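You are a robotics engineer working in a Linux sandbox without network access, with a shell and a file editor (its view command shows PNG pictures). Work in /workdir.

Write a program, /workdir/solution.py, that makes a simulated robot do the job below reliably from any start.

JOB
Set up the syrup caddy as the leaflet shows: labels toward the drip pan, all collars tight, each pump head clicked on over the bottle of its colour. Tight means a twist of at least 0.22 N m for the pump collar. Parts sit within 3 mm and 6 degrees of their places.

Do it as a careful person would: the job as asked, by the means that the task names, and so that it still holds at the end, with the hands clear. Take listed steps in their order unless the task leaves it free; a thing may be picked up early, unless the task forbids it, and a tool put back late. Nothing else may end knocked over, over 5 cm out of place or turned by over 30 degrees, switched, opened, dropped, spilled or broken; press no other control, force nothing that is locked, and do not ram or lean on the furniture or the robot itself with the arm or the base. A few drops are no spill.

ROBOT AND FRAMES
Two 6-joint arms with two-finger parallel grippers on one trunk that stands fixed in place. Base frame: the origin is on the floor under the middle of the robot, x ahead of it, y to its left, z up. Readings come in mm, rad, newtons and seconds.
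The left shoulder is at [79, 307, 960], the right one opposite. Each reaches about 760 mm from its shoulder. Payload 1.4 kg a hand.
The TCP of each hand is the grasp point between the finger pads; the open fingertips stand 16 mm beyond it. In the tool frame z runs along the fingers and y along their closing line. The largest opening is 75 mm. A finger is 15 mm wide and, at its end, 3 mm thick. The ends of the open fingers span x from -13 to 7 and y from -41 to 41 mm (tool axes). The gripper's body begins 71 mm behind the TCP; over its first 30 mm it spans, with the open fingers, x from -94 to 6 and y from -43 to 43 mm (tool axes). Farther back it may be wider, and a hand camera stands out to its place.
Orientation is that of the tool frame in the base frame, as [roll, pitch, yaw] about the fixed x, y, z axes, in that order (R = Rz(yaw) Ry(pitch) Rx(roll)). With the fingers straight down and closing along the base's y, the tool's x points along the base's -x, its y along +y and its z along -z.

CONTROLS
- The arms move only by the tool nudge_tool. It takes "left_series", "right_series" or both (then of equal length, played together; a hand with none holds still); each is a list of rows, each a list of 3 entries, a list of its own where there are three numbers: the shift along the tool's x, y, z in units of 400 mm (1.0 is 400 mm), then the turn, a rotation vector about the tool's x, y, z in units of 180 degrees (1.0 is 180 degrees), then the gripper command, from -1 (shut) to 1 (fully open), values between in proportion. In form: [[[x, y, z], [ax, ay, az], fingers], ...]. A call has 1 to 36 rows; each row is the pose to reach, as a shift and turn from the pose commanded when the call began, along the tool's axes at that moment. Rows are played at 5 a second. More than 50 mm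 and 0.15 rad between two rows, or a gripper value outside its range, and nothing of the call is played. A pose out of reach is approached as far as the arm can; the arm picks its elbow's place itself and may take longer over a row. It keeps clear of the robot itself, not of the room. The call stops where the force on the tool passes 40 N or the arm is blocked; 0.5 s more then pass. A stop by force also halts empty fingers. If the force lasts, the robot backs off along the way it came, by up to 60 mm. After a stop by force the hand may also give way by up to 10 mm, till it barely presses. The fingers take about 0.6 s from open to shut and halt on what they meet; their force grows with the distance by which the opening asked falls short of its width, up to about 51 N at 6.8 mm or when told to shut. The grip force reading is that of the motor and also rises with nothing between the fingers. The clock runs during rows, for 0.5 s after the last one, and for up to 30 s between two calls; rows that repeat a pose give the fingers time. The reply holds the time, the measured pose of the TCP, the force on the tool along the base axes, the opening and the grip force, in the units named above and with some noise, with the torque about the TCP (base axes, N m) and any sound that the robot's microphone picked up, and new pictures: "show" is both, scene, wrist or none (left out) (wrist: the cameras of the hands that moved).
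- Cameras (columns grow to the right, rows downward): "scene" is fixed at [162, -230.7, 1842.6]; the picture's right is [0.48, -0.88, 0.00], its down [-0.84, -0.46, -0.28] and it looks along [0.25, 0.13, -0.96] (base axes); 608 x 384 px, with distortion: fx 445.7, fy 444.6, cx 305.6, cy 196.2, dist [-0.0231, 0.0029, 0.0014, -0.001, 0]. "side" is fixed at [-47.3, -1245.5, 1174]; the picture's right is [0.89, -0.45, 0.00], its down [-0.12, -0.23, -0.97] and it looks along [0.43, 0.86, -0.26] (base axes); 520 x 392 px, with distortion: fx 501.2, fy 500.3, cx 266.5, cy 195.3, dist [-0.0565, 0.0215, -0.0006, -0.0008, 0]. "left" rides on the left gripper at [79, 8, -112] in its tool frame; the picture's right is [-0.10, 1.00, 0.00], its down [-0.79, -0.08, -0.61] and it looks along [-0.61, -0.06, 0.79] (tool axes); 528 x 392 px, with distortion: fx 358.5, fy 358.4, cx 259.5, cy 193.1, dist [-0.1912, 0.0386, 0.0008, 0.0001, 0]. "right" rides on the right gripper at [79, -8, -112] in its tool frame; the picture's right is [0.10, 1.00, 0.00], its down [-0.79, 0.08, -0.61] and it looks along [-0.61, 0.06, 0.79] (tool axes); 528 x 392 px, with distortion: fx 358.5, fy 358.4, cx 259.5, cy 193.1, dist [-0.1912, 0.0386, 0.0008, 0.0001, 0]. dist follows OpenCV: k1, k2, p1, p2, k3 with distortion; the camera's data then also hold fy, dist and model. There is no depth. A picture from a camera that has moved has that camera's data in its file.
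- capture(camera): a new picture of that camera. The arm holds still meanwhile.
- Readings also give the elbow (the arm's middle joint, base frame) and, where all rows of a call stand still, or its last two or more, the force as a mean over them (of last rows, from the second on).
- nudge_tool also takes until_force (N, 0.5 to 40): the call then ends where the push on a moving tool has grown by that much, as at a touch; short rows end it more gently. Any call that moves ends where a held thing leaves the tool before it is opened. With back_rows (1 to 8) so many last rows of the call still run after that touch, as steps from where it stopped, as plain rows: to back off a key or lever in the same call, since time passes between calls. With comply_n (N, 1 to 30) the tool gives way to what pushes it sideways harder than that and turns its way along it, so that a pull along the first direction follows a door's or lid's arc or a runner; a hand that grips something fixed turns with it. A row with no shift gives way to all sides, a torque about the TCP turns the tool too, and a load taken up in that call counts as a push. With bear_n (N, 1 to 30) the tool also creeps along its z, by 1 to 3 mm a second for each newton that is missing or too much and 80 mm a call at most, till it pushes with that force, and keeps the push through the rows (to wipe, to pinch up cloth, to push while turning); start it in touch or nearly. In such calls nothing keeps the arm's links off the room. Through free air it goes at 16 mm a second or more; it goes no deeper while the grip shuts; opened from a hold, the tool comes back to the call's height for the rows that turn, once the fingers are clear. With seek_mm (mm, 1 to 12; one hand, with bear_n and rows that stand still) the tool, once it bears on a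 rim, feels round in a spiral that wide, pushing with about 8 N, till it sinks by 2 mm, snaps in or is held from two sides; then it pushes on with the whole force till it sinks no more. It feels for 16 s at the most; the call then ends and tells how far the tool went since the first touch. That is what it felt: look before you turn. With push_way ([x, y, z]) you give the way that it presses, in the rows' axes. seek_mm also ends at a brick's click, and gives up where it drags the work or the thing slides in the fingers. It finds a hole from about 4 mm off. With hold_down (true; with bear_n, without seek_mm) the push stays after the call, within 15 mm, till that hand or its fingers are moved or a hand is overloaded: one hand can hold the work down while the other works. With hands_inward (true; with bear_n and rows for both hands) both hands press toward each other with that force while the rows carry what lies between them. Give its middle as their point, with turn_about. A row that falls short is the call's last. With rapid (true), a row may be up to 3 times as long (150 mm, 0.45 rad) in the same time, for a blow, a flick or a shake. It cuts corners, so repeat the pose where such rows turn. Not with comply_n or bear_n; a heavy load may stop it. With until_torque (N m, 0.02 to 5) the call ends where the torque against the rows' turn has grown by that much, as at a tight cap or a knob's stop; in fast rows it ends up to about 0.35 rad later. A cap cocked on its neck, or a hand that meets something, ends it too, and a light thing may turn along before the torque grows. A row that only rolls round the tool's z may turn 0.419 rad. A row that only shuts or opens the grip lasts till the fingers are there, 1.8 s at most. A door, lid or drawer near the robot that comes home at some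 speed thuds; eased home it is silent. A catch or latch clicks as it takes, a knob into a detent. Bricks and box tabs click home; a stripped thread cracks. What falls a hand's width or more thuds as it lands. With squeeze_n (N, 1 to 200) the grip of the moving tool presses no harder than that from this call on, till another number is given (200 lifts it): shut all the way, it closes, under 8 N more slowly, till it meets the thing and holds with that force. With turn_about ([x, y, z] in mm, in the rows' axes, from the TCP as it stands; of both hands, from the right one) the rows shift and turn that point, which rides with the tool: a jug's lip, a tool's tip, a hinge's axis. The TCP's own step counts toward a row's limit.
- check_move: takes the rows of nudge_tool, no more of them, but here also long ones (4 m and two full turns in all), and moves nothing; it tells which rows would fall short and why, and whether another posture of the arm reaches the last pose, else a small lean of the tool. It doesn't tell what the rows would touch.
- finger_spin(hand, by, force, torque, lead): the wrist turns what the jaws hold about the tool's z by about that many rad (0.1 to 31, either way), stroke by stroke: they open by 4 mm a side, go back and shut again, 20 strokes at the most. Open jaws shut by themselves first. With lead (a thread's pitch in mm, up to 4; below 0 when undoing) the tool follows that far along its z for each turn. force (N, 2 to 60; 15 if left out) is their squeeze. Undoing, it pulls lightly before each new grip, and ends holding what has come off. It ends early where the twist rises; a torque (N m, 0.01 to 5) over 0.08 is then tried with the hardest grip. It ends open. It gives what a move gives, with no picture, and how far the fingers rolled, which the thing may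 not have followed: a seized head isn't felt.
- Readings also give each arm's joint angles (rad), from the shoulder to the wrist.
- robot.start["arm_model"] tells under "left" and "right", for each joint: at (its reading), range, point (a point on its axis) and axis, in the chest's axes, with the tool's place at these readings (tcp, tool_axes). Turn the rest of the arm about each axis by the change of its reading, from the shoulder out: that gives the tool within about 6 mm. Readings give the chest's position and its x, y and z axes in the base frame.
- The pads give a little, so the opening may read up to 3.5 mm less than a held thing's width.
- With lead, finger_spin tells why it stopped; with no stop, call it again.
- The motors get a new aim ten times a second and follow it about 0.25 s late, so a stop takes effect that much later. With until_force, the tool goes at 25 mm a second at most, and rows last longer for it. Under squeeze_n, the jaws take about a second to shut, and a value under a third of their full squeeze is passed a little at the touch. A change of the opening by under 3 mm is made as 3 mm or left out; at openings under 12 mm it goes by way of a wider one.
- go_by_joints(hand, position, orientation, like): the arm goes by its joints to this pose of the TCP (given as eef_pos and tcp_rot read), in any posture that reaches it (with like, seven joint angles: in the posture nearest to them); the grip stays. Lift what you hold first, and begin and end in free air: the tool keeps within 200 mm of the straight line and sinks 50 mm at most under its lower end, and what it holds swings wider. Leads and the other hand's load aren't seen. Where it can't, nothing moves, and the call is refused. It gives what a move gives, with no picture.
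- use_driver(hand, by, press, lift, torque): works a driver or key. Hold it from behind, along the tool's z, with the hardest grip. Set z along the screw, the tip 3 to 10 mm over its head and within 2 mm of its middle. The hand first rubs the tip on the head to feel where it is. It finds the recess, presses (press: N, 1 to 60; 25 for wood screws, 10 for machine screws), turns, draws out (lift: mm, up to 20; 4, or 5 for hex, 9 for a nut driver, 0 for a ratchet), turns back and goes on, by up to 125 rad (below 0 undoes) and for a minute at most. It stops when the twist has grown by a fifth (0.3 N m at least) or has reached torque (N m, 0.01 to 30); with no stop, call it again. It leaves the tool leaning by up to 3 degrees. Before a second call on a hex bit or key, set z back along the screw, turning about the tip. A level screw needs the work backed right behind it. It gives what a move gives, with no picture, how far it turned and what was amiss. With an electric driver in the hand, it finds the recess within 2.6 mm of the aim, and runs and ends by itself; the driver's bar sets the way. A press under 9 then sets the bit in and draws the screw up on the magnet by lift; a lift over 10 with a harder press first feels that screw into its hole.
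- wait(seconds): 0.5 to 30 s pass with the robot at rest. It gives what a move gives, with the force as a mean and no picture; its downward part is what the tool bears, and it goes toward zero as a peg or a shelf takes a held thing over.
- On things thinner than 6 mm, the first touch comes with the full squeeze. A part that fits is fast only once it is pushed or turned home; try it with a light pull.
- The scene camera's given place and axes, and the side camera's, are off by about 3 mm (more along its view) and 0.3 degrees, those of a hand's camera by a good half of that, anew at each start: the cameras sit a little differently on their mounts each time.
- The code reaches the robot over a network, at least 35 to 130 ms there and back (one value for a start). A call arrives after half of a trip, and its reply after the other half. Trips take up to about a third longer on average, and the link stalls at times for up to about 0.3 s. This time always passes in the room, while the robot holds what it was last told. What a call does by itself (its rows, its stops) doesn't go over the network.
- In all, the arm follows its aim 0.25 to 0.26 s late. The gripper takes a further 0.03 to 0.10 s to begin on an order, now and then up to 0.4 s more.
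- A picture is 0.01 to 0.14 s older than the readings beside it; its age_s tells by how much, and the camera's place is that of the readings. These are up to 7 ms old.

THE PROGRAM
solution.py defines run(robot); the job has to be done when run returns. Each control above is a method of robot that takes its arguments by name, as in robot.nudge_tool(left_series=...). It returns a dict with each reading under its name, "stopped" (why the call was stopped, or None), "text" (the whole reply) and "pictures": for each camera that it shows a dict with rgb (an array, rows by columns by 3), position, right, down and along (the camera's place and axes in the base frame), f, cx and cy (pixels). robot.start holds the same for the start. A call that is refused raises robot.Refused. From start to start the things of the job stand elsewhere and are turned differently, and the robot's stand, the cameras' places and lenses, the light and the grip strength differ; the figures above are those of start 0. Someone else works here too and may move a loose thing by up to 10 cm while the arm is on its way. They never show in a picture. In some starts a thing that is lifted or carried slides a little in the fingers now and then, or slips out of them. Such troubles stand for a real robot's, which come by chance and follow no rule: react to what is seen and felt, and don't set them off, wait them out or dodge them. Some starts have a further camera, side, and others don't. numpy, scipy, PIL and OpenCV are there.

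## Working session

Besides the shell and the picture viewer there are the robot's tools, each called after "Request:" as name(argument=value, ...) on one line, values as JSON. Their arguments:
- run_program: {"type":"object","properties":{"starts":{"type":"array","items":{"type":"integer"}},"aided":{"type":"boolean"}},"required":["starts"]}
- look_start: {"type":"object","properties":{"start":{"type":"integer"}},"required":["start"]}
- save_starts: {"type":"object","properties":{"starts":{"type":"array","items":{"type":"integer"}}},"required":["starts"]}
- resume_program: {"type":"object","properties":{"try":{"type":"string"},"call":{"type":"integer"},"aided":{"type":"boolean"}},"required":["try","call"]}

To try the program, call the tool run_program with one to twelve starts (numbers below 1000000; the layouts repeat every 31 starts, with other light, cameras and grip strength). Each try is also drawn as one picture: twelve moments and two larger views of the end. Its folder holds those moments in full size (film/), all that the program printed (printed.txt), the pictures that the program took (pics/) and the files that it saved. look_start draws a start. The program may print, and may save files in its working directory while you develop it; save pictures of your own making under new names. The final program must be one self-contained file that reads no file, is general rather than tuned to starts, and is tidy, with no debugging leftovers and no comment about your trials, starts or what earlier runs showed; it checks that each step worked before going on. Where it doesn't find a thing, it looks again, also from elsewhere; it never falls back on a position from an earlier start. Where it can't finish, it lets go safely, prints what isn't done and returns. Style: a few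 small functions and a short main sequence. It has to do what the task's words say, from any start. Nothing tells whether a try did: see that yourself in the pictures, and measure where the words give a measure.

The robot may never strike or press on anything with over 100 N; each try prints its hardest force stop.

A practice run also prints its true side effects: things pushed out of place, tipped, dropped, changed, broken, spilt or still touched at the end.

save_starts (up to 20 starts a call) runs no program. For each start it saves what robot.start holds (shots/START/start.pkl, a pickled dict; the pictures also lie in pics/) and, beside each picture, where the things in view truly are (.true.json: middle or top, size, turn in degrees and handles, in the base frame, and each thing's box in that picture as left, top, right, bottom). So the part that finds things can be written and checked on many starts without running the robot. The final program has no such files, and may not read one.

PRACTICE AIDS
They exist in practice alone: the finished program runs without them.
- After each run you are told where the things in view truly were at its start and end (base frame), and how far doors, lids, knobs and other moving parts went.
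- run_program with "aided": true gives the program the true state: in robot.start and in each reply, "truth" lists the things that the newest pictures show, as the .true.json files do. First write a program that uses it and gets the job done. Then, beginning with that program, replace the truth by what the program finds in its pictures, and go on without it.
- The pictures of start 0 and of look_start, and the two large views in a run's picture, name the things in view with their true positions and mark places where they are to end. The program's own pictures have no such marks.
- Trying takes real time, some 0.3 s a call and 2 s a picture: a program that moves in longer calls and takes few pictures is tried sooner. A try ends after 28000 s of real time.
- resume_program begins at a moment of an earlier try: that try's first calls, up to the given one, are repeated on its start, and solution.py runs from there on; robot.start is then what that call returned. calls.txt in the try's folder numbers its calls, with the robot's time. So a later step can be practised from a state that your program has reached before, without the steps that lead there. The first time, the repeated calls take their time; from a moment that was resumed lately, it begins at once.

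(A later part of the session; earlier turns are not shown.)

```bash
cd /workdir && cat src/10_geometry.py src/20_shapes.py src/30_belief.py
```

```text
"""Sets up the syrup caddy: drip pan, bottles, pumps, collars and heads, in the leaflet's order.

Shape models of the parts are fitted to the pictures. One Kalman filter holds the poses of the parts
together with the errors of the arms and cameras. Lengths are in mm, angles in rad.
"""
from collections import namedtuple
from contextlib import contextmanager, suppress
from functools import cached_property

import cv2
import numpy as np
from numpy.linalg import inv, norm
from scipy.sparse.csgraph import dijkstra
from scipy.spatial.transform import Rotation

TABLE = 740.0
UP = np.array([0.0, 0.0, 1.0])
DEG = np.pi / 180


# ---------------------------------------------------------------- poses

def pose(turn=None, place=(0, 0, 0)):
    T = np.eye(4)
    T[:3, 3] = place
    if turn is not None:
        T[:3, :3] = turn
    return T


def rot(vector):
    return cv2.Rodrigues(np.asarray(vector, float))[0]


def twist(x):
    return pose(rot(x[3:]), x[:3])


def untwist(T):
    return np.r_[T[:3, 3], Rotation.from_matrix(T[:3, :3]).as_rotvec()]


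def flat(x=0.0, y=0.0, z=0.0, yaw=0.0):
    return pose(rot(UP * yaw), (x, y, z))


def quarter(turns):
    return flat(yaw=turns * np.pi / 2)


def shifted(T, by):
    return pose(None, by) @ T


def yaw_of(T):
    return np.arctan2(-T[0, 1], T[1, 1])


def wrap(angle):
    return (angle + np.pi) % (2 * np.pi) - np.pi


def carry(T, points):
    return points @ T[:3, :3].T + T[:3, 3]


def unit(v):
    return v / np.maximum(norm(v, axis=-1, keepdims=True), 1e-9)


def adjoint(T):
    """Takes a small twist in the frame T to the parent frame."""
    R = T[:3, :3]
    return np.block([[R, np.cross(T[:3, 3], R.T).T], [np.zeros((3, 3)), R]])


def between(A, B, step, turn):
    """Evenly spaced poses after A up to B, no farther apart than step and turn."""
    d = untwist(inv(A) @ B)
    n = int(np.ceil(max(norm(d[:3]) / step, norm(d[3:]) / turn, 1e-6)))
    return [A @ twist(d * k / n) for k in range(1, n + 1)]


def pointing(place, yaw, tilt):
    """A tool pose whose fingers lean from straight down toward the heading yaw."""
    return pose(rot(UP * yaw) @ rot([0, -tilt, 0]) @ np.diag([-1.0, 1.0, -1.0]), place)


# ---------------------------------------------------------------- the arms' kinematics

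SIDES = {"left": 1, "right": -1}
LOW = np.array([-2.583, -1.536, 0.45, -1.536, 0.035, -2.059])
HIGH = np.array([3.019, 2.059, 3.054, 1.536, 3.107, 2.059])
REST = np.array([0, 0, 1, 1, 1, 0]) * np.pi / 2
JOINT_PLACES = np.array([[60, 300, 920], [80, 300, 960], [80, 300, 1224],
                         [325, 300, 1284], [325, 300, 1210], [325, 300, 1175]], float)


def forward(s, q):
    """The tool's pose and the joints' screws (6 x 6, base frame) for the arm on side s."""
    axes = np.array([[0, 0, -s], [0, 1, 0], [0, 1, 0], [0, 1, 0], [s, 0, 0], [0, 0, s]], float)
    T, places, ways = np.eye(4), [], []
    for place, axis, angle in zip(JOINT_PLACES * [1, s, 1], axes, q - REST):
        places.append(carry(T, place))
        ways.append(T[:3, :3] @ axis)
        R = rot(axis * angle)
        T = T @ pose(R, place - R @ place)
    return T @ pointing((281, 300 * s, 1043.7), 0, 0), np.c_[np.cross(places, ways), ways].T


def inverse(s, T):
    """The joint angles for a tool pose; out of reach, the elbow's angle falls below its range."""
    x, z = T[:3, 0], T[:3, 2]
    wrist = T[:3, 3] - 44 * x - 166.3 * z - [60, 300 * s, 960]
    heading = np.arctan2(wrist[1], wrist[0])
    out = np.array([np.cos(heading), np.sin(heading), 0])
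    pitch = np.arctan2(-z @ out, -z[2])
    lean = np.arcsin(np.clip(z[1] * out[0] - z[0] * out[1], -1, 1))
    far, high = np.hypot(*wrist[:2]) - 20 + 74 * np.sin(pitch), wrist[2] + 74 * np.cos(pitch)
    upper, lower = 264, np.hypot(245, 60)
    bend = np.arccos(np.clip((far ** 2 + high ** 2 - upper ** 2 - lower ** 2) / (2 * upper * lower), -1, 1))
    q2 = np.arctan2(far, high) - np.arctan2(lower * np.sin(bend), upper + lower * np.cos(bend))
    q3 = bend + np.arctan2(60, 245)
    ahead = out * np.cos(pitch) - UP * np.sin(pitch)
    roll = np.arctan2(np.linalg.det([ahead, x, z]), -ahead @ x)
    return np.array([-s * heading, q2, q3, pitch + np.pi - q2 - q3, s * lean + np.pi / 2, s * roll])


# ---------------------------------------------------------------- shapes of the parts

def box(x, y, z0, z1, a, b, corner=0.0, fillet=0.0):
    """An upright prism about (x, y) with half widths a and b."""
    return x, y, z0, z1, a, b, corner, fillet


def rod(z0, z1, radius, fillet=0.0):
    return box(0, 0, z0, z1, radius, radius, radius, fillet)


def line(a, b, radius=0.0):
    """Edge samples: place, direction and the radius by which the edge is rounded."""
    a, b = np.array(a, float), np.array(b, float)
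    n = max(2, int(norm(b - a)))
    return np.c_[a + np.outer((np.arange(n) + 0.5) / n, b - a), np.tile(unit(b - a), (n, 1)), np.full(n, radius)]


def ring(x, y, z, a, b, corner=0.0, radius=0.0):
    parts = []
    for k in range(4):
        p, q = (a - corner, b - corner) if k % 2 == 0 else (b - corner, a - corner)
        n = int(corner * np.pi / 2)
        t = (np.arange(n) + 0.5) / max(n, 1) * np.pi / 2
        c, s = np.cos(t), np.sin(t)
        E = np.c_[p + corner * c, q + corner * s, 0 * t, -s, c, 0 * t, np.full(n, radius)]
        if q > 0.5:
            E = np.vstack([line((p + corner, -q, 0), (p + corner, q, 0), radius), E])
        T = flat(x, y, z, k * np.pi / 2)
        parts.append(np.c_[carry(T, E[:, :3]), E[:, 3:6] @ T[:3, :3].T, E[:, 6]])
    return np.vstack(parts)


def edges_of(x, y, z0, z1, a, b, corner, fillet):
    corners = sorted({(x + i * (a - corner), y + j * (b - corner)) for i in (-1, 1) for j in (-1, 1)})
    rings = [ring(x, y, z, a - fillet, b - fillet, corner - fillet, fillet) for z in (z0 + fillet, z1 - fillet)]
    return np.vstack(rings + [line((*c, z0 + fillet), (*c, z1 - fillet), corner) for c in corners])


def panel(y, x, z0, z1):
    corners = [(x, y, z0), (-x, y, z0), (-x, y, z1), (x, y, z1)]
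    return np.vstack([line(corners[i - 1], corners[i]) for i in range(4)])


class Shape:
    def __init__(self, solids, marks=(), plain=(), keep=None):
        """The edges of the solids and the marks show in pictures; plain solids only take up room."""
        self.solids = np.array([*solids, *plain], float)
        self.edges = np.vstack([edges_of(*s) for s in solids] + list(marks))
        if keep:
            self.edges = self.edges[keep(*self.edges[:, :3].T)]
        self.hulls = [np.vstack([ring(x, y, z, a, b, corner)[::3, :3] for z in (z0, z1)])
                      for x, y, z0, z1, a, b, corner, _ in self.solids]
        self.footprint = np.vstack([np.vstack(self.hulls)[::4] * [k, k, 0] for k in (1, 0.4)]) + 7.5 * UP
        x, y, z0, z1, a, b = self.solids.T[:6]
        low, high = np.c_[x - a, y - b, z0].min(0), np.c_[x + a, y + b, z1].max(0)
        self.middle, self.radius = (low + high) / 2, norm(high - low) / 2

    def distance(self, points):
        """Signed distance of points from the surface."""
        nearest = np.inf
        for x, y, z0, z1, a, b, corner, fillet in self.solids:
            u, v = np.abs(points[..., 0] - x) - a + corner, np.abs(points[..., 1] - y) - b + corner
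            u = np.hypot(np.maximum(u, 0), np.maximum(v, 0)) + np.minimum(np.maximum(u, v), 0) - corner + fillet
            v = np.abs(points[..., 2] - (z0 + z1) / 2) - (z1 - z0) / 2 + fillet
            d = np.hypot(np.maximum(u, 0), np.maximum(v, 0)) + np.minimum(np.maximum(u, v), 0) - fillet
            nearest = np.minimum(nearest, d)
        return nearest

    def hides(self, points, eye):
        ways = unit(eye - points)
        along = ((self.middle - points) * ways).sum(1)
        near = norm(points + ways * np.maximum(along, 0)[:, None] - self.middle, axis=1) < self.radius
        first = np.maximum(along - self.radius, 0)[near, None]
        steps = first + np.linspace(0, 1, 40) ** 1.6 * (along[near, None] + self.radius - first)
        near[near] = self.distance(points[near, None] + ways[near, None] * steps[..., None]).min(1) < -0.4
        return near

    def outline(self, eye, every):
        """Places and directions of the edges and silhouettes that the eye sees."""
        E = self.edges[::every]
        across = unit(np.cross(E[:, 3:6], E[:, :3] - eye))
        round_ = E[:, 6] > 0
        E, across = np.vstack([E, E[round_]]), np.vstack([across, -across[round_]])
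        points = E[:, :3] + across * E[:, 6:]
        real = (E[:, 6] == 0) | (self.distance(points + 0.5 * across) > 0.48)
        real[real] = ~self.hides(points[real], eye)
        return points[real], E[real, 3:6]


def bottle_shape(half, corner):
    return Shape([box(0, 0, 1.2, 106.3, half, half, corner, corner), rod(106.3, 109.5, 15), rod(118, 126.1, 13)],
                 [ring(0, 0, 126.1, 8.2, 8.2, 8.2), line((0, 0, 110), (0, 0, 118), 12.3)], [rod(109, 119, 12.3)])


POCKETS = {"yellow": (-78, 28, 12), "red": (0, 28, 12), "blue": (78, 28, 12)}
RECESS = (0, -38, 12)
SHAPES = {
    "caddy": Shape([box(0, 28, 19, 42, 120, 37), box(0, 0, 0, 19, 120, 65)],
                   [ring(x, y, 42, 24, 24) for x, y, _ in POCKETS.values()]
                   + [ring(0, -38, 19, 101.5, 20.6), panel(-9.2, 55, 26.9, 40.2)],
                   [box(0, 28, 0, 42, 120, 37)], lambda x, y, z: (z > 4) & ((y < -8.9) | (abs(z - 19) > 0.1))),
    "pan": Shape([box(0, 0, 0, 18, 100.2, 20, 6)],
                 [line((x + d, -16, 17.7), (x + d, 16, 17.7)) for x in range(-88, 89, 11) for d in (-1.6, 1.6)],
                 keep=lambda x, y, z: z > 1),
    "bottle": bottle_shape(22.6, 3.5),
    "squeezed bottle": bottle_shape(22.0, 3.9),
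    "rack": Shape([box(0, 0, 92, 112, 95, 20), box(0, 0, 0, 8, 95, 35)] + [box(x, 0, 8, 92, 5, 20) for x in (-90, 90)],
                  keep=lambda x, y, z: (z > 2) & ((abs(x) < 94.9) | (abs(z - 92) > 0.1))),
    "pump": Shape([rod(0, 70, 2.6), rod(72, 100, 7.5), rod(100, 102.5, 12.1), rod(102.5, 122.3, 7), rod(122.3, 134, 4)],
                  keep=lambda x, y, z: (z < 67) | (z > 71)),
    "collar": Shape([rod(0, 15.5, 17.55)], [ring(0, 0, 15.5, 7.5, 7.5, 7.5)]),
    "head": Shape([rod(0, 15, 11.4), rod(17, 25, 13.4, 1.7)],
                  [line((0, -15, 20), (0, -35, 19.5), 3.5), line((0, -37.3, 18), (0, -40.3, 12.5), 3.5)],
                  [rod(14, 18, 11.4), box(0, -25, 16.7, 22.9, 3.1, 14, 3.1, 3.1), box(0, -39, 12, 20, 2, 2, 2)],
                  lambda x, y, z: (y < -14) | (z < 14) | (z > 18.8)),
}


# ---------------------------------------------------------------- what is known, and how well

class Belief:
    """A Kalman filter over slots of six numbers each."""

    def __init__(self, slots=30):
        self.x, self.P = np.zeros(6 * slots), np.zeros((6 * slots, 6 * slots))
        self.free = [slice(6 * k, 6 * k + 6) for k in range(slots)]

    def slot(self, spread):
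        slot = self.free.pop()
        self.fade(slot, spread, 0)
        return slot

    def fade(self, slot, spread, keep):
        """Keeps that share of what is known of a slot; the rest falls back to zero with that spread."""
        self.x[slot] *= keep
        self.P[slot] *= keep
        self.P[:, slot] *= keep
        self.loosen(slot, np.multiply(spread, np.sqrt(1 - keep ** 2)))

    def loosen(self, slot, spread):
        self.P[slot, slot] += np.diag(np.square(spread))

    def update(self, G, info, pull):
        """Takes in a measurement of G x, given by its information matrix and vector."""
        PG = self.P @ G.T
        gain = PG @ inv(np.eye(6) + info @ G @ PG)
        self.x += gain @ pull
        self.P -= gain @ info @ PG.T
        self.P = (self.P + self.P.T) / 2


def spread(place, height, lean, yaw):
    return np.array([place, place, height, lean, lean, yaw])


class Frame:
    """A frame whose pose on its parent (or in the base frame) is estimated."""

    def __init__(self, belief, T, doubt, parent=None):
        self.belief, self.slot, self.guess, self.parent = belief, belief.slot(doubt), T, parent
        self.table = np.array([0.07, -0.17, 5.05])

    @property
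    def lost(self):
        return self.guess is None or bool(self.parent and self.parent.lost)

    def put(self, T, doubt, parent=None):
        self.guess, self.parent = T, parent
        self.belief.fade(self.slot, doubt, 0)

    def local(self):
        return self.guess @ twist(self.belief.x[self.slot])

    def pose(self):
        return self.parent.pose() @ self.local() if self.parent else self.local()

    def jacobian(self):
        J = self.parent.jacobian() if self.parent else np.zeros((6, len(self.belief.x)))
        J[:, self.slot] += adjoint(self.pose())
        return J

    def relative(self, other):
        """The pose in another frame, and how a small twist of it depends on the belief."""
        T = self.pose()
        return inv(other.pose()) @ T, adjoint(inv(T)) @ (self.jacobian() - other.jacobian())


SEEN = {"caddy": 0.42, "rack": 0.38, "pan": 0.38, "bottle": 0.28, "pump": 0.27, "collar": 0.38, "head": 0.42}


class Thing(Frame):
    def __init__(self, belief, kind, colour=None):
        super().__init__(belief, None, np.zeros(6))
        self.kind, self.colour = kind, colour
        self.name = f"{colour} {kind}" if colour else kind
        self.last_place = self.last_seat = self.agreement = None
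        self.faces, self.clicked = np.zeros(4), False

    @property
    def shape(self):
        return SHAPES["squeezed bottle" if self.kind == "bottle" and isinstance(self.parent, Arm) else self.kind]

    @property
    def base(self):
        """The part that stands on the table and bears this one."""
        return self.parent.base if isinstance(self.parent, Thing) else self

    @property
    def missing(self):
        """Whether the last picture showed its place without it."""
        return self.agreement is not None and self.agreement < SEEN[self.kind]

    def note_seat(self):
        if isinstance(self.parent, Thing):
            self.last_seat = self.parent, self.local()

    def lose(self):
        self.note_seat()
        self.last_place = self.pose()[:2, 3]
        self.guess = self.parent = self.agreement = None

    def rests_on(self, other):
        return self is other or isinstance(self.parent, Thing) and self.parent.rests_on(other)


# ---------------------------------------------------------------- measuring in pictures

FINGER = np.array([[6.5, 0, 15], [6.5, 3, 15], [-4, 0, 15], [-4, 3, 15], [7, 0, -62], [7, 26, -50], [7, 25, -70],
                   [-52, 0, -34], [-52, 14, -34], [-62, 0, -62]], float)
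Fit = namedtuple("Fit", "twist info pull agreement share")


def sample(image, uv):
    uv = uv.astype(np.float32)
    return cv2.remap(image, uv[..., 0], uv[..., 1], cv2.INTER_LINEAR, borderMode=cv2.BORDER_REPLICATE)


def blur(image, sigma):
    return cv2.GaussianBlur(image, (0, 0), sigma)


def camera_pose(data):
    return pose(Rotation.from_matrix(np.c_[data["right"], data["down"], data["along"]]).as_matrix(), data["position"])


class Picture:
    def __init__(self, data, camera, opening=None):
        """A picture from the camera's frame; a hand's picture has the fingers in it at that opening."""
        self.data, self.camera = data, camera
        self.light = blur((data["rgb"].astype(np.float32) / 255 + 0.01) ** 2.2, 0.7)
        self.gain = 26 / (blur(self.light.mean(2), 4) + 0.006) ** 0.7
        self.clear = np.zeros(self.gain.shape, np.uint8)
        self.clear[3:-3, 3:-3] = 1
        if opening is not None:
            self.mask_fingers(opening)
        gx, gy = (cv2.Sobel(self.light, -1, k, 1 - k) * self.gain[..., None] / 8 for k in (1, 0))
        xx, xy, yy = (blur((a * b).sum(2), 0.6) for a, b in ((gx, gx), (gx, gy), (gy, gy)))
        self.grain = np.dstack([xx - yy, 2 * xy]) * (self.clear / (xx + yy + 2.5))[..., None]

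    @cached_property
    def paints(self):
        return paints(self)

    def mask_fingers(self, opening):
        hand = np.zeros_like(self.clear)
        hand[int(self.data["cy"] + 105):] = 1
        for s in (-1, 1):
            uv = self.pixels(carry(inv(self.camera.local()), (FINGER + [0, opening / 2, 0]) * [1, s, 1]))
            cv2.fillConvexPoly(hand, cv2.convexHull(uv.astype(np.int32)), 1)
        self.clear[cv2.dilate(hand, np.ones((9, 9))) > 0] = 0

    def pixels(self, points):
        """Where points, given in the camera's frame, show."""
        d = self.data
        k1, k2, p1, p2, k3 = d["dist"]
        depth = np.maximum(points[..., 2], 1.0)
        x, y = points[..., 0] / depth, points[..., 1] / depth
        r = np.minimum(x * x + y * y, 1.6)
        g = 1 + r * (k1 + r * (k2 + r * k3))
        return np.stack([d["f"] * (x * g + 2 * p1 * x * y + p2 * (r + 2 * x * x)) + d["cx"],
                         d["fy"] * (y * g + p1 * (r + 2 * y * y) + 2 * p2 * x * y) + d["cy"]], -1)

    def read(self, image, uv):
        """The nearest pixels' values; outside the picture, those of its border."""
        h, w = self.clear.shape
        return image[np.clip(uv[..., 1] + 0.5, 0, h - 1).astype(int), np.clip(uv[..., 0] + 0.5, 0, w - 1).astype(int)]

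    def shows(self, T, points, others):
        """Which points of the frame T lie in the picture with nothing else before them."""
        seen = self.read(self.clear, self.pixels(carry(T, points))) > 0
        for shape, place in others:
            back = inv(place)
            seen[seen] = ~shape.hides(carry(back @ T, points[seen]), back[:3, 3])
        return seen

    def trace(self, shape, T, others, gap=2.0):
        """The shape's visible outline at the pose T in the camera's frame, about every gap pixels."""
        every = max(1, int(gap * norm(carry(T, shape.middle)) / self.data["f"] + 0.5))
        points, ways = shape.outline(inv(T)[:3, 3], every)
        seen = self.shows(T, points, others)
        points, ways = points[seen], ways[seen]
        uv = self.pixels(carry(T, points))
        along = unit(self.pixels(carry(T, points + 0.2 * ways)) - uv)
        flow = np.stack([(self.pixels(carry(T @ twist(d), points)) - uv) / d.sum()
                         for d in np.diag(spread(0.1, 0.1, 1e-3, 1e-3))], -1)
        return uv, along[:, ::-1] * [-1, 1], flow, seen.mean() if len(seen) else 0

    def agreement(self, grain, uv, across):
        """From 0 for clutter toward 1 where the picture's edges run as the outline does."""
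        g = self.read(grain, uv)
        return (g[..., 0] @ (across[:, 0] ** 2 - across[:, 1] ** 2) + g[..., 1] @ (2 * across.prod(1))) / len(across)

    def nearest_edges(self, uv, across, reach):
        """For each outline point, the offset of the likeliest edge across it and a weight."""
        s = np.arange(-reach - 1, reach + 1.01, 0.5)
        path = uv[:, None] + across[:, None] * s[:, None]
        along = across[:, None, ::-1] * [-1, 1]
        v = sum(sample(self.light, path + k * along) for k in (-1, 0, 1)) / 3
        g = norm(v[:, 2:] - v[:, :-2], axis=2) * self.read(self.gain, uv)[:, None]
        a, b, c = g[:, :-2], g[:, 1:-1], g[:, 2:]
        score = ((b >= a) & (b > c) & (b > 1.2)) * np.sqrt(b) * np.exp(-(s[2:-2] / reach) ** 2)
        best = np.arange(len(uv)), score.argmax(1)
        a, b, c = a[best], b[best], c[best]
        return s[2:-2][best[1]] + 0.25 * (a - c) / np.minimum(a - 2 * b + c, -1e-6), (score[best] > 0) * b / (b + 4)


def search(picture, uv, across, flow, prior):
    """The twist, within the prior's doubt, that lays the outline best on the picture's edges."""
    every = 1 + len(uv) // 130
    uv, across, flow = uv[::every], across[::every], flow[::every]
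    motion = np.einsum("nai,naj->ij", flow, flow) / len(uv)
    doubt = np.sqrt(np.trace(motion @ prior))
    rng, stiff, best = np.random.default_rng(0), inv(prior), np.zeros((1, 6))
    for size, count, sigma, keep in ((1e3, int(min(300 + 30 * doubt ** 2, 12000)), min(doubt / 2, 2.5), 30),
                                     (2.0, 1500, 1.2, 8), (0.8, 400, 0.5, 1)):
        root = np.linalg.cholesky(inv(stiff / 1.7 + motion / size ** 2))
        tries = np.vstack([best, best[rng.integers(len(best), size=count)] + rng.normal(size=(count, 6)) @ root.T])
        moved = uv + (tries @ flow.reshape(-1, 6).T).reshape(len(tries), -1, 2)
        score = picture.agreement(blur(picture.grain, max(sigma, 0.5)), moved, across)
        best = tries[np.argsort(0.004 * ((tries @ stiff) * tries).sum(1) - score)[:keep]]
    return best[0]


def fit(picture, shape, T, prior, others=()):
    """Fits a shape to the picture's edges near the pose T (camera's frame)."""
    uv, across, flow, _ = picture.trace(shape, T, others)
    if len(uv) < 14:
        return None
    x, stiff = search(picture, uv, across, flow, prior), inv(prior)
    for reach in (3, 2, 1.5):
        uv, across, flow, share = picture.trace(shape, T @ twist(x), others)
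        if len(uv) < 14:
            return None
        offset, weight = picture.nearest_edges(uv, across, reach)
        H = np.einsum("na,nai->ni", across, flow)
        offset = offset + H @ x
        for _ in range(5):
            w = weight / (1 + ((offset - H @ x) * 3 / reach) ** 2) ** 2 / (0.5 + len(uv) / 300)
            info, pull = H.T @ (H * w[:, None]), H.T @ (w * offset)
            x = np.linalg.solve(info + stiff, pull)
    return Fit(x, info, pull, picture.agreement(picture.grain, uv, across), share)


def around(picture, thing, things):
    """The shapes of the other things, with their poses in the camera's frame."""
    back = inv(picture.camera.pose())
    return [(t.shape, back @ t.pose()) for t in things if t is not thing]


def measure(picture, thing, things, slide=None):
    """Corrects the belief by what the picture shows of a thing. Gives the agreement, None if out of view.

    slide is a further doubt about the thing; it is taken on only if it gives a clearly better fit.
    """
    belief, others = thing.belief, around(picture, thing, things)
    T, G = thing.relative(picture.camera)
    sight = np.r_[0.007 * (inv(T)[:3, 3] - thing.shape.middle), 0, 0, 0]
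    floor = np.diag(spread(0.15, 0.15, 0.002, 0.002) ** 2) + np.outer(sight, sight)
    prior = G @ belief.P @ G.T + floor
    found = fit(picture, thing.shape, T, prior, others)
    if found is None or found.share < (0.1 if thing.kind == "caddy" else 0.3):
        return None
    if slide is not None:
        wide = fit(picture, thing.shape, T, prior + slide, others)
        if wide and wide.agreement > max(found.agreement + 0.1, 0.35):
            belief.P[thing.slot, thing.slot] += slide
            found = wide
    if found.agreement > SEEN[thing.kind]:
        soften = inv(np.eye(6) + found.info @ floor)
        belief.update(G, soften @ found.info, soften @ found.pull)
    return found.agreement
```

```bash
cd /workdir && cat src/40_find.py src/50_arm.py src/60_plan.py
```

```text
# ---------------------------------------------------------------- finding parts by colour and silhouette

def band(v, low, high, soft):
    return np.clip(np.minimum(v - low, high - v) / soft + 0.5, 0, 1)


def ratios(picture):
    """For each pixel the logarithms of red over green, of blue over green, and of green."""
    r, g, b = np.log(blur(picture.data["rgb"].astype(np.float32), 0.6) + 8).transpose(2, 0, 1)
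    return np.dstack([r - g, b - g, g])


def balance(picture, things):
    """Takes the bare table, where enough of it shows, as the camera's white card."""
    grid = np.array([[x, y, TABLE] for x in range(345, 590, 8) for y in range(-320, 130, 8)], float)
    back = inv(picture.camera.pose())
    grid = grid[picture.shows(back, grid, around(picture, None, things))]
    if len(grid) > 120:
        v = picture.read(ratios(picture), picture.pixels(carry(back, grid)))
        picture.camera.table = np.median(v[v[:, 2] >= np.median(v[:, 2])], 0)


def paints(picture):
    """For each colour or material, how much each pixel looks like it."""
    red, blue, light = (ratios(picture) - picture.camera.table).astype(np.float32).transpose(2, 0, 1)
    hue, deep = np.arctan2(blue, red) / DEG, np.hypot(red, blue)
    grey = band(deep, -1, 0.26, 0.1) * np.maximum(band(blue - red, 0.075, 9, 0.06), band(light, -9, -0.75, 0.3))
    return {"red": band(hue, -12, 38, 10) * band(deep, 0.17, 9, 0.15),
            "blue": band(hue, 108, 160, 10) * band(deep, 0.25, 9, 0.12),
            "yellow": band(hue, -88, -46, 10) * band(deep, 0.27, 9, 0.25),
            "caddy": band(hue, -45, 20, 10) * band(deep, 0.1, 0.6, 0.08) * band(light, -9, -0.2, 0.2),
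            "rack": band(hue, -72, -38, 10) * band(deep, 0.16, 0.55, 0.1),
            "collar": grey * band(light, -9, -0.1, 0.3),
            "pan": grey * band(blur(light, 2), -9, 0.1, 0.2),
            "pump": grey * band(light, -0.6, 9, 0.3),
            "table": band(deep, -1, 0.1, 0.08) * band(light, -0.85, 9, 0.3)}


YAWS = {"caddy": range(0, 180, 6), "rack": range(0, 180, 6), "pan": range(0, 180, 6), "bottle": range(0, 90, 15),
        "head": range(0, 360, 15), "collar": (0,), "pump": (0,)}


def disc(radius):
    return cv2.getStructuringElement(cv2.MORPH_ELLIPSE, (int(radius) * 2 + 1,) * 2)


def silhouette(size, polygons):
    mask = np.zeros(size, np.uint8)
    for points in polygons:
        cv2.fillConvexPoly(mask, cv2.convexHull(np.clip(points * 16, -1e5, 1e5).astype(np.int32)), 1, shift=4)
    return mask


def evidence(picture, group, others):
    """How much each pixel looks like a group of things and like their surroundings, where nothing else shows."""
    hulls = [carry(T, hull) for shape, T in others for hull in shape.hulls]
    polygons = [picture.pixels(hull) for hull in hulls if hull[:, 2].min() > 10]
    free = picture.clear > cv2.dilate(silhouette(picture.clear.shape, polygons), np.ones((3, 3)))
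    paint, table = np.max([picture.paints[t.colour or t.kind] for t in group], 0), picture.paints["table"]
    return np.where(free[..., None], np.dstack([paint, (1 - paint + table) / 2]), [0.3, 0.7]).astype(np.float32)


def match(picture, shown, shape, poses, half, cell):
    """Slides the shape's silhouettes at some poses over the table, by up to half (x, y); gives the best match."""
    eye, middle = picture.camera.pose()[:3, 3], carry(poses[0], shape.middle)
    pad = int((shape.radius + 1.5 * shape.middle[2] + 15) / cell)
    nx, ny = (int(h / cell) + pad for h in half)
    shifts = np.stack(np.meshgrid(np.arange(-nx, nx + 1), np.arange(-ny, ny + 1), [0]), -1)[:, :, 0] * cell
    plan = sample(shown, picture.pixels(carry(inv(picture.camera.pose()), middle + shifts)))
    plan[..., 0] = cv2.morphologyEx(plan[..., 0], cv2.MORPH_CLOSE, disc(8 / cell))
    scores = []
    for T in poses:
        rays = [carry(T, hull) - eye for hull in shape.hulls]
        shadows = [eye + ray * (middle[2] - eye[2]) / np.minimum(ray[:, 2:], -1) - middle for ray in rays]
        polygons = [shadow[:, :2] / cell + pad for shadow in shadows]
        body = silhouette((2 * pad + 1,) * 2, polygons)
        halo = cv2.dilate(body, disc(9 / cell)) - body
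        if shape is SHAPES["bottle"]:
            body &= 1 - silhouette(body.shape, polygons[1:])
        scores.append(sum(cv2.matchTemplate(plan[..., k].copy(), (m / max(m.sum(), 1)).astype(np.float32), cv2.TM_CCORR)
                          for k, m in enumerate((body, halo))) - 1)
    k, i, j = np.unravel_index(np.argmax(scores), np.shape(scores))
    return scores[k][i, j], shifted(poses[k], shifts[pad + i, pad + j])


def find(picture, thing, load, others, low, high):
    """The likeliest poses of a thing that stands on the table between two corners, with scores up to 2."""
    shown, shape, back = evidence(picture, [thing, *load], others), thing.shape, inv(picture.camera.pose())

    def turned(place):
        return [flat(*place, TABLE, yaw * DEG) for yaw in YAWS[thing.kind]]

    tile = min(20 * (picture.camera.pose()[2, 3] - TABLE) / shape.middle[2], 200)
    xs, ys = (np.linspace(a, b, int((b - a) / tile) * 2 + 3) for a, b in zip(low, high))
    half, rough, found = (xs[1] - xs[0], ys[1] - ys[0]), [], []
    for x in xs[1::2]:
        for y in ys[1::2]:
            corners = np.array([[x + i * half[0], y + j * half[1], TABLE] for i in (-1, 0, 1) for j in (-1, 0, 1)])
            if picture.shows(back, corners + UP * shape.middle[2], ()).any():
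                rough.append(match(picture, shown, shape, turned((x, y)), half, 4))
    for score, T in sorted(rough, key=lambda v: -v[0])[:4]:
        score, T = match(picture, shown, shape, turned(T[:2, 3]), (15, 15), 3 if shape.radius > 100 else 1.5)
        for T in (T, T @ quarter(2))[:1 + (thing.kind == "caddy")]:
            fitted = fit(picture, shape, back @ T, np.diag(spread(2.5, 0.2, 0.002, 0.07) ** 2), others)
            if fitted and score > 0.25:
                T = T @ twist(fitted.twist)
                found.append((score + fitted.agreement, flat(*T[:2, 3], TABLE, yaw_of(T))))
    return sorted(found, key=lambda v: -v[0])


def front_edge(picture):
    """Where the table begins."""
    grid = np.array([[[x, y, TABLE] for y in range(-250, 251, 10)] for x in range(390, 150, -2)], float)
    bare = picture.read(picture.paints["table"], picture.pixels(carry(inv(picture.camera.pose()), grid))).mean(1)
    return grid[np.argmax(bare < bare.min() + 0.25), 0, 0] - 8


# ---------------------------------------------------------------- the bottles' labels

LABEL = np.array([[x, -22.8, z] for x in (-13, 13) for z in range(48, 75, 3)]
                 + [[x, -22.8, 50] for x in (-10, -7, 7, 10)], float)
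BESIDE_LABEL = np.array([[x, -22.8, z] for x in (-12, -6, 0, 6, 12) for z in (36, 94)], float)


def facing(T):
    """How squarely a camera sees the front of a bottle that has the pose T in its frame."""
    return unit(carry(T, LABEL.mean(0))) @ T[:3, 1]


def read_faces(picture, bottle, things):
    """Adds up, for each face of a bottle, the evidence that it bears the label."""
    others = around(picture, bottle, things)
    for k in range(4):
        T = inv(picture.camera.pose()) @ bottle.pose() @ quarter(k)
        if facing(T) > 0.25:
            on, beside = (picture.read(picture.paints[bottle.colour], picture.pixels(carry(T, points)))
                          [picture.shows(T, points, others)] for points in (LABEL, BESIDE_LABEL))
            if len(on) > 8 and len(beside) > 3:
                bottle.faces[k] += facing(T) * (beside.mean() - 2 * on.mean())


def label_candidates(bottle):
    """The faces that may bear the label."""
    best = bottle.faces.max()
    return [k for k in range(4) if bottle.faces[k] > max(best - 0.4, -0.2) or bottle.faces[k] == best]


# ---------------------------------------------------------------- an arm

TIP = np.array([1.0, 0.0, 16.0])
STIFFNESS = np.array([80, 80, 80, 10, 10, 10]) * 1000.0
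FRICTION = np.array([4.5, 13, 9.5, 7, 7.5, 6]) / 1000
BACKLASH = np.array([3.6, 0.8, 0.3, 0.2, 1.3, 1.2]) / 1000
WOBBLE = np.array([1.5, 1.2, 1.2, 2, 2, 2]) / 1000
WEIGHT = {"bottle": 2.2, "pan": 0.8}


class Failed(Exception):
    """A step did not work."""


class Stopped(Failed):
    """The robot stopped a move before its end."""


class Arm:
    """Moves one arm by true poses: the readings are corrected by the estimated errors of its joints."""

    lost = False

    def __init__(self, robot, side, belief):
        self.robot, self.side, self.s, self.belief = robot, side, SIDES[side], belief
        self.foot = Frame(belief, flat(60, 300 * self.s, 920), spread(3, 3, 0.007, 0.004))
        self.zero = belief.slot([0.012, 0.012, 0.012, 0.05, 0.04, 0.05])
        self.wobble = belief.slot(WOBBLE)
        self.q, self.play, self.bias, self.friction = None, np.zeros(6), np.zeros(6), FRICTION
        self.grip, self.held, self.heard = 1.0, None, ""
        self.note(robot.start)
        self.command = self.reading
        mount = inv(self.reading) @ camera_pose(robot.start["pictures"][side])
        self.camera = Frame(belief, mount, spread(1.5, 3, 0.0025, 0.0025), self)

    def note(self, reply):
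        self.opening, self.moment = reply[f"{self.side}_width"], reply[f"{self.side}_moment"]
        self.heard += "".join(line for line in reply.get("text", "").splitlines() if line.startswith("heard"))
        turn = Rotation.from_euler("xyz", reply[f"{self.side}_tcp_rot"]).as_matrix()
        self.reading, self.joints = pose(turn, reply[f"{self.side}_eef_pos"]), reply[f"{self.side}_joint angles"]
        q = inverse(self.s, self.reading)
        if self.q is not None:
            self.play = np.clip(self.play - (q - self.q), -BACKLASH, BACKLASH)
            moved = np.abs(q - self.q).max()
            self.belief.fade(self.wobble, WOBBLE, np.exp(-moved / 0.3 - 0.15 * min(moved / 0.005, 1)))
        self.q = q

    def error(self, q):
        """What the joints' true angles have over their readings."""
        sag = [0, 0.003 * (0.6 + np.sin(q[1])), 0.005, 0, 0, 0]
        return self.belief.x[self.zero] + self.belief.x[self.wobble] + sag

    def mounting(self):
        return self.foot.pose() @ inv(self.foot.guess)

    def pose(self):
        return self.mounting() @ forward(self.s, self.q + self.play + self.error(self.q))[0]

    def jacobian(self):
        J, screws = self.foot.jacobian(), forward(self.s, self.q + self.error(self.q))[1]
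        J[:, self.zero] = J[:, self.wobble] = screws
        return J

    def angles(self, T):
        """The readings that the joints have at a true pose."""
        q = inverse(self.s, inv(self.mounting()) @ T)
        return q - self.error(q)

    def slack(self, T):
        """How far the joints stay from their limits at a true pose."""
        q = inverse(self.s, T) - self.belief.x[self.zero]
        return min((q - LOW).min(), (HIGH - q).min())

    def picture(self):
        data = self.robot.capture(camera=self.side)["pictures"][self.side]
        return Picture(data, self.camera, self.opening)

    def send(self, poses, **options):
        """Plays commanded poses, as the robot reckons them."""
        path = [self.command]
        for T in poses:
            path += between(path[-1], T, 48, 0.145)
        for k in range(1, len(path), 36):
            steps = [untwist(inv(self.command) @ T) for T in path[k:k + 36]]
            rows = [[list(d[:3] / 400), list(d[3:] / np.pi), float(self.grip)] for d in steps]
            reply = self.robot.nudge_tool(**{f"{self.side}_series": rows}, **options)
            self.note(reply)
            self.command = path[k:k + 36][-1]
            if reply["stopped"] or "out of reach" in reply["text"]:
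                self.resume()
                raise Stopped(reply["stopped"] or "the pose is out of reach")

    def resume(self):
        """Commands the pose that the arm has reached."""
        self.command = forward(self.s, self.q + self.bias)[0]
        angles = Rotation.from_matrix(self.command[:3, :3]).as_euler("xyz")
        try:
            self.note(self.robot.go_by_joints(hand=self.side, position=list(self.command[:3, 3]),
                                              orientation=list(angles), like=list(self.joints)))
        except self.robot.Refused:
            self.command = self.reading

    def spring(self, q, force):
        """The joint offsets that make the finger tips bear their load and press with a force (N, base axes)."""
        T, screws = forward(self.s, q + self.error(q))
        force = force + UP * (WEIGHT.get(self.held.kind, 0) if self.held else 0)
        return screws.T @ np.r_[force, np.cross(carry(T, TIP), force)] / STIFFNESS

    def follow(self, path, forces=(0, 0, 0), **options):
        """Goes along true poses, each joint led by its friction; gives the joints' shortfall and last ways."""
        rows, way, last = [], np.zeros(6), self.q + self.play
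        for T, force in zip(path, np.broadcast_to(forces, (len(path), 3))):
            q = self.angles(T)
            way, last = np.clip(way + (q - last) / 0.0008, -1, 1), q
            motor = q + BACKLASH * way - self.play * (1 - np.abs(way))
            rows.append(forward(self.s, motor + self.bias + self.friction * way + self.spring(q, force))[0])
        self.send(rows + rows[-1:], **options)
        return motor - self.q, way

    def line(self, stops, step):
        """Poses from here through the stops, slowing down toward the end."""
        path = [self.pose()]
        for T in stops:
            path += between(path[-1], T, step, min(step / 200, 0.13))
        rest = untwist(inv(path[-1]) @ path[-2])
        if norm(rest[:3]) + 200 * norm(rest[3:]) > 6:
            path[-1:-1] = [path[-1] @ twist(rest * share) for share in (0.4, 0.1)]
        return path[1:]

    def glide(self, stops, step=30.0):
        """Goes through free air, and learns from it how the joints trail their commands."""
        start = self.q
        short, way = self.follow(self.line(stops, step))
        if np.abs(short).max() > 0.1:
            self.resume()
            raise Stopped("the arm fell short")
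        gain = 0.4 + 0.5 * min(np.abs(self.q - start).max() / 0.3, 1)
        self.bias = np.clip(self.bias + gain * short * np.abs(way), -0.04, 0.04)
        self.friction = np.clip(self.friction + (0.9 - gain) / 4 * short * way, 0.5 * FRICTION, 1.8 * FRICTION)

    def miss(self, T, point=TIP):
        return carry(T, point) - carry(self.pose(), point)

    def settle(self, T, point=TIP, within=1.0, tries=3):
        """Brings a point of the tool's frame to where it is at the pose T."""
        for _ in range(tries):
            if norm(self.miss(T, point) * [1, 1, 0.5]) < within:
                break
            self.glide([T], 8)

    def press(self, T, force, rows=4):
        """Builds up a force at the finger tips while they stay at a pose."""
        self.follow([T] * rows, np.outer(np.linspace(0.4, 1, rows), force))

    def bear(self, T, force):
        """Raises the push at a pose to a force; leading the joints by most of it keeps it straight down."""
        ramp = np.minimum(force + np.arange(-7, 5), force)
        self.follow([T] * len(ramp), np.outer(ramp, -0.6 * UP), bear_n=force, push_way=list(-self.command[2, :3]))

    def relax(self):
        """Takes the push off what the hand touches."""
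        self.follow([self.pose()])

    def fingers(self, opening, **options):
        self.grip = min(opening / 37.5 - 1, 1)
        self.send([self.command] * 2, **options)


# ---------------------------------------------------------------- planning

FINGER_BALLS = np.array([[4, 1.5, 14, 2], [-2, 1.5, 14, 2], [3, 3, 2, 3], [-13, 3, 2, 3], [2, 4, -10, 4],
                         [-23, 4, -10, 4], [-1, 7, -25, 7], [-33, 7, -25, 7], [-4, 10, -42, 10], [-24, 10, -42, 10],
                         [-46, 10, -42, 10], [-6, 12, -58, 12], [-30, 12, -58, 12], [-60, 12, -60, 12],
                         [-84, 12, -66, 12]], float)
HAND_BALLS = np.array([[x, y, -84, 16] for x in (-10, -44, -78) for y in (-32, 0, 32)]
                      + [[-44, 0, z, 42] for z in (-120, -160, -200, -240)]
                      + [[79, 0, -112, 25], [45, 0, -112, 12], [15, 0, -112, 12]], float)
TIP_HEIGHT = {"pan": 11, "bottle": 68, "pump": 107, "collar": 4.5, "head": 11}
GRIP_WIDTH = {"pan": 40, "bottle": 46, "pump": 14, "collar": 35.5, "head": 27, "caddy": 31}
GRIP_ROOM = {"pan": 16, "bottle": 20, "pump": 18, "collar": 16, "head": 16}
TURNS = {"pan": 2, "bottle": 1, "pump": 24, "collar": 24, "head": 1}
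MOST_TILT = {"pan": 36, "bottle": 36, "pump": 51, "collar": 31, "head": 16}
WAY_IN = {"pan": 20, "bottle": 38, "pump": 108, "collar": 48, "head": 22}
DIP = 8 * DEG


def hand_balls(opening):
    """Balls (x, y, z, radius) that fill the hand, in the tool's frame."""
    finger = FINGER_BALLS + [0, opening / 2, 0, 0]
    return np.vstack([finger, finger * [1, -1, 1, 1], HAND_BALLS])


def load_balls(thing, T):
    """Balls that fill a thing which has the pose T in the tool's frame."""
    balls = []
    for x, y, z0, z1, a, b, _, _ in thing.shape.solids:
        r = min(a, b, (z1 - z0) / 2, 8)
        spans = [np.linspace(m - h + r, m + h - r, int((h - r) / 8 + 1.8)) for m, h in
                 ((x, a), (y, b), ((z0 + z1) / 2, (z1 - z0) / 2))]
        grid = np.stack(np.meshgrid(*spans), -1).reshape(-1, 3)
        balls.append(np.c_[carry(T, grid), np.full(len(grid), r)])
    return np.vstack(balls)


def clearance(obstacles, poses, balls, most=40.0):
    """For each tool pose, the least gap between the balls and the obstacles (shape, pose)."""
    points = np.stack([carry(T, balls[:, :3]) for T in poses])
    gaps = np.full(points.shape[:2], most)
    radii = np.broadcast_to(balls[:, 3], gaps.shape)
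    for shape, T in obstacles:
        local = carry(inv(T), points)
        near = norm(local - shape.middle, axis=-1) < shape.radius + radii + most
        if near.any():
            gaps[near] = np.minimum(gaps[near], shape.distance(local[near]) - radii[near])
    return gaps.min(1)


def by_tip(place, yaw, tilt):
    """The tool pose that has the finger tips at a place."""
    return pointing(place, yaw, tilt) @ pose(None, -TIP)


def backed_off(T, by):
    """The tool pose drawn back and up."""
    return shifted(T, by * unit(0.4 * UP - T[:3, 2]))


def grasps(kind):
    """The tool poses, in a part's frame, in which it can be held."""
    yaws = {"bottle": (0, 90, 180, 270), "head": (90, 270, 60, 120, 240, 300)}.get(kind, (0,))
    shifts = (0, -20, 20, -40, 40) if kind == "pan" else (0,)
    return [by_tip((x, 0, TIP_HEIGHT[kind]), yaw * DEG, tilt * DEG)
            for tilt in range(0, 55, 5) for yaw in yaws for x in shifts]


GRASPS = {kind: grasps(kind) for kind in TIP_HEIGHT}


def tilt_of(T):
    """How far a tool pose leans from straight down."""
    return np.arccos(min(-T[2, 2], 1))


def awkwardness(grasp):
    """A cost for steep leans and for grips off the middle."""
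    return (tilt_of(grasp) - 0.2) ** 2 * 2 + norm(carry(grasp, TIP)[:2]) / 40


def strain(arm, poses):
    """A cost that grows toward the ends of the arm's reach."""
    least = min(arm.slack(T) for T in poses)
    return 0.25 / least if least > 0.1 else np.inf


def stance(arm, thing, grasp, place, rise, obstacles, opening):
    """The cheapest way (cost, pose of the part) to hold a part at a place and draw it up by rise."""
    turns = TURNS[thing.kind]
    places = [place @ flat(yaw=2 * np.pi * k / turns) for k in range(turns)]
    costs = [strain(arm, [P @ grasp, shifted(P @ grasp, UP * rise), backed_off(P @ grasp, 55)]) for P in places]
    best = np.inf, None
    for k in np.argsort(costs):
        if costs[k] >= best[0]:
            break
        T = places[k] @ grasp
        path = [T, shifted(T, UP * rise / 2), backed_off(T, 25), backed_off(T, 55)]
        gap = clearance(obstacles, path, hand_balls(opening)).min()
        if gap > 0.5 and costs[k] + 4 / (gap + 1) < best[0]:
            best = costs[k] + 4 / (gap + 1), places[k]
    return best
```

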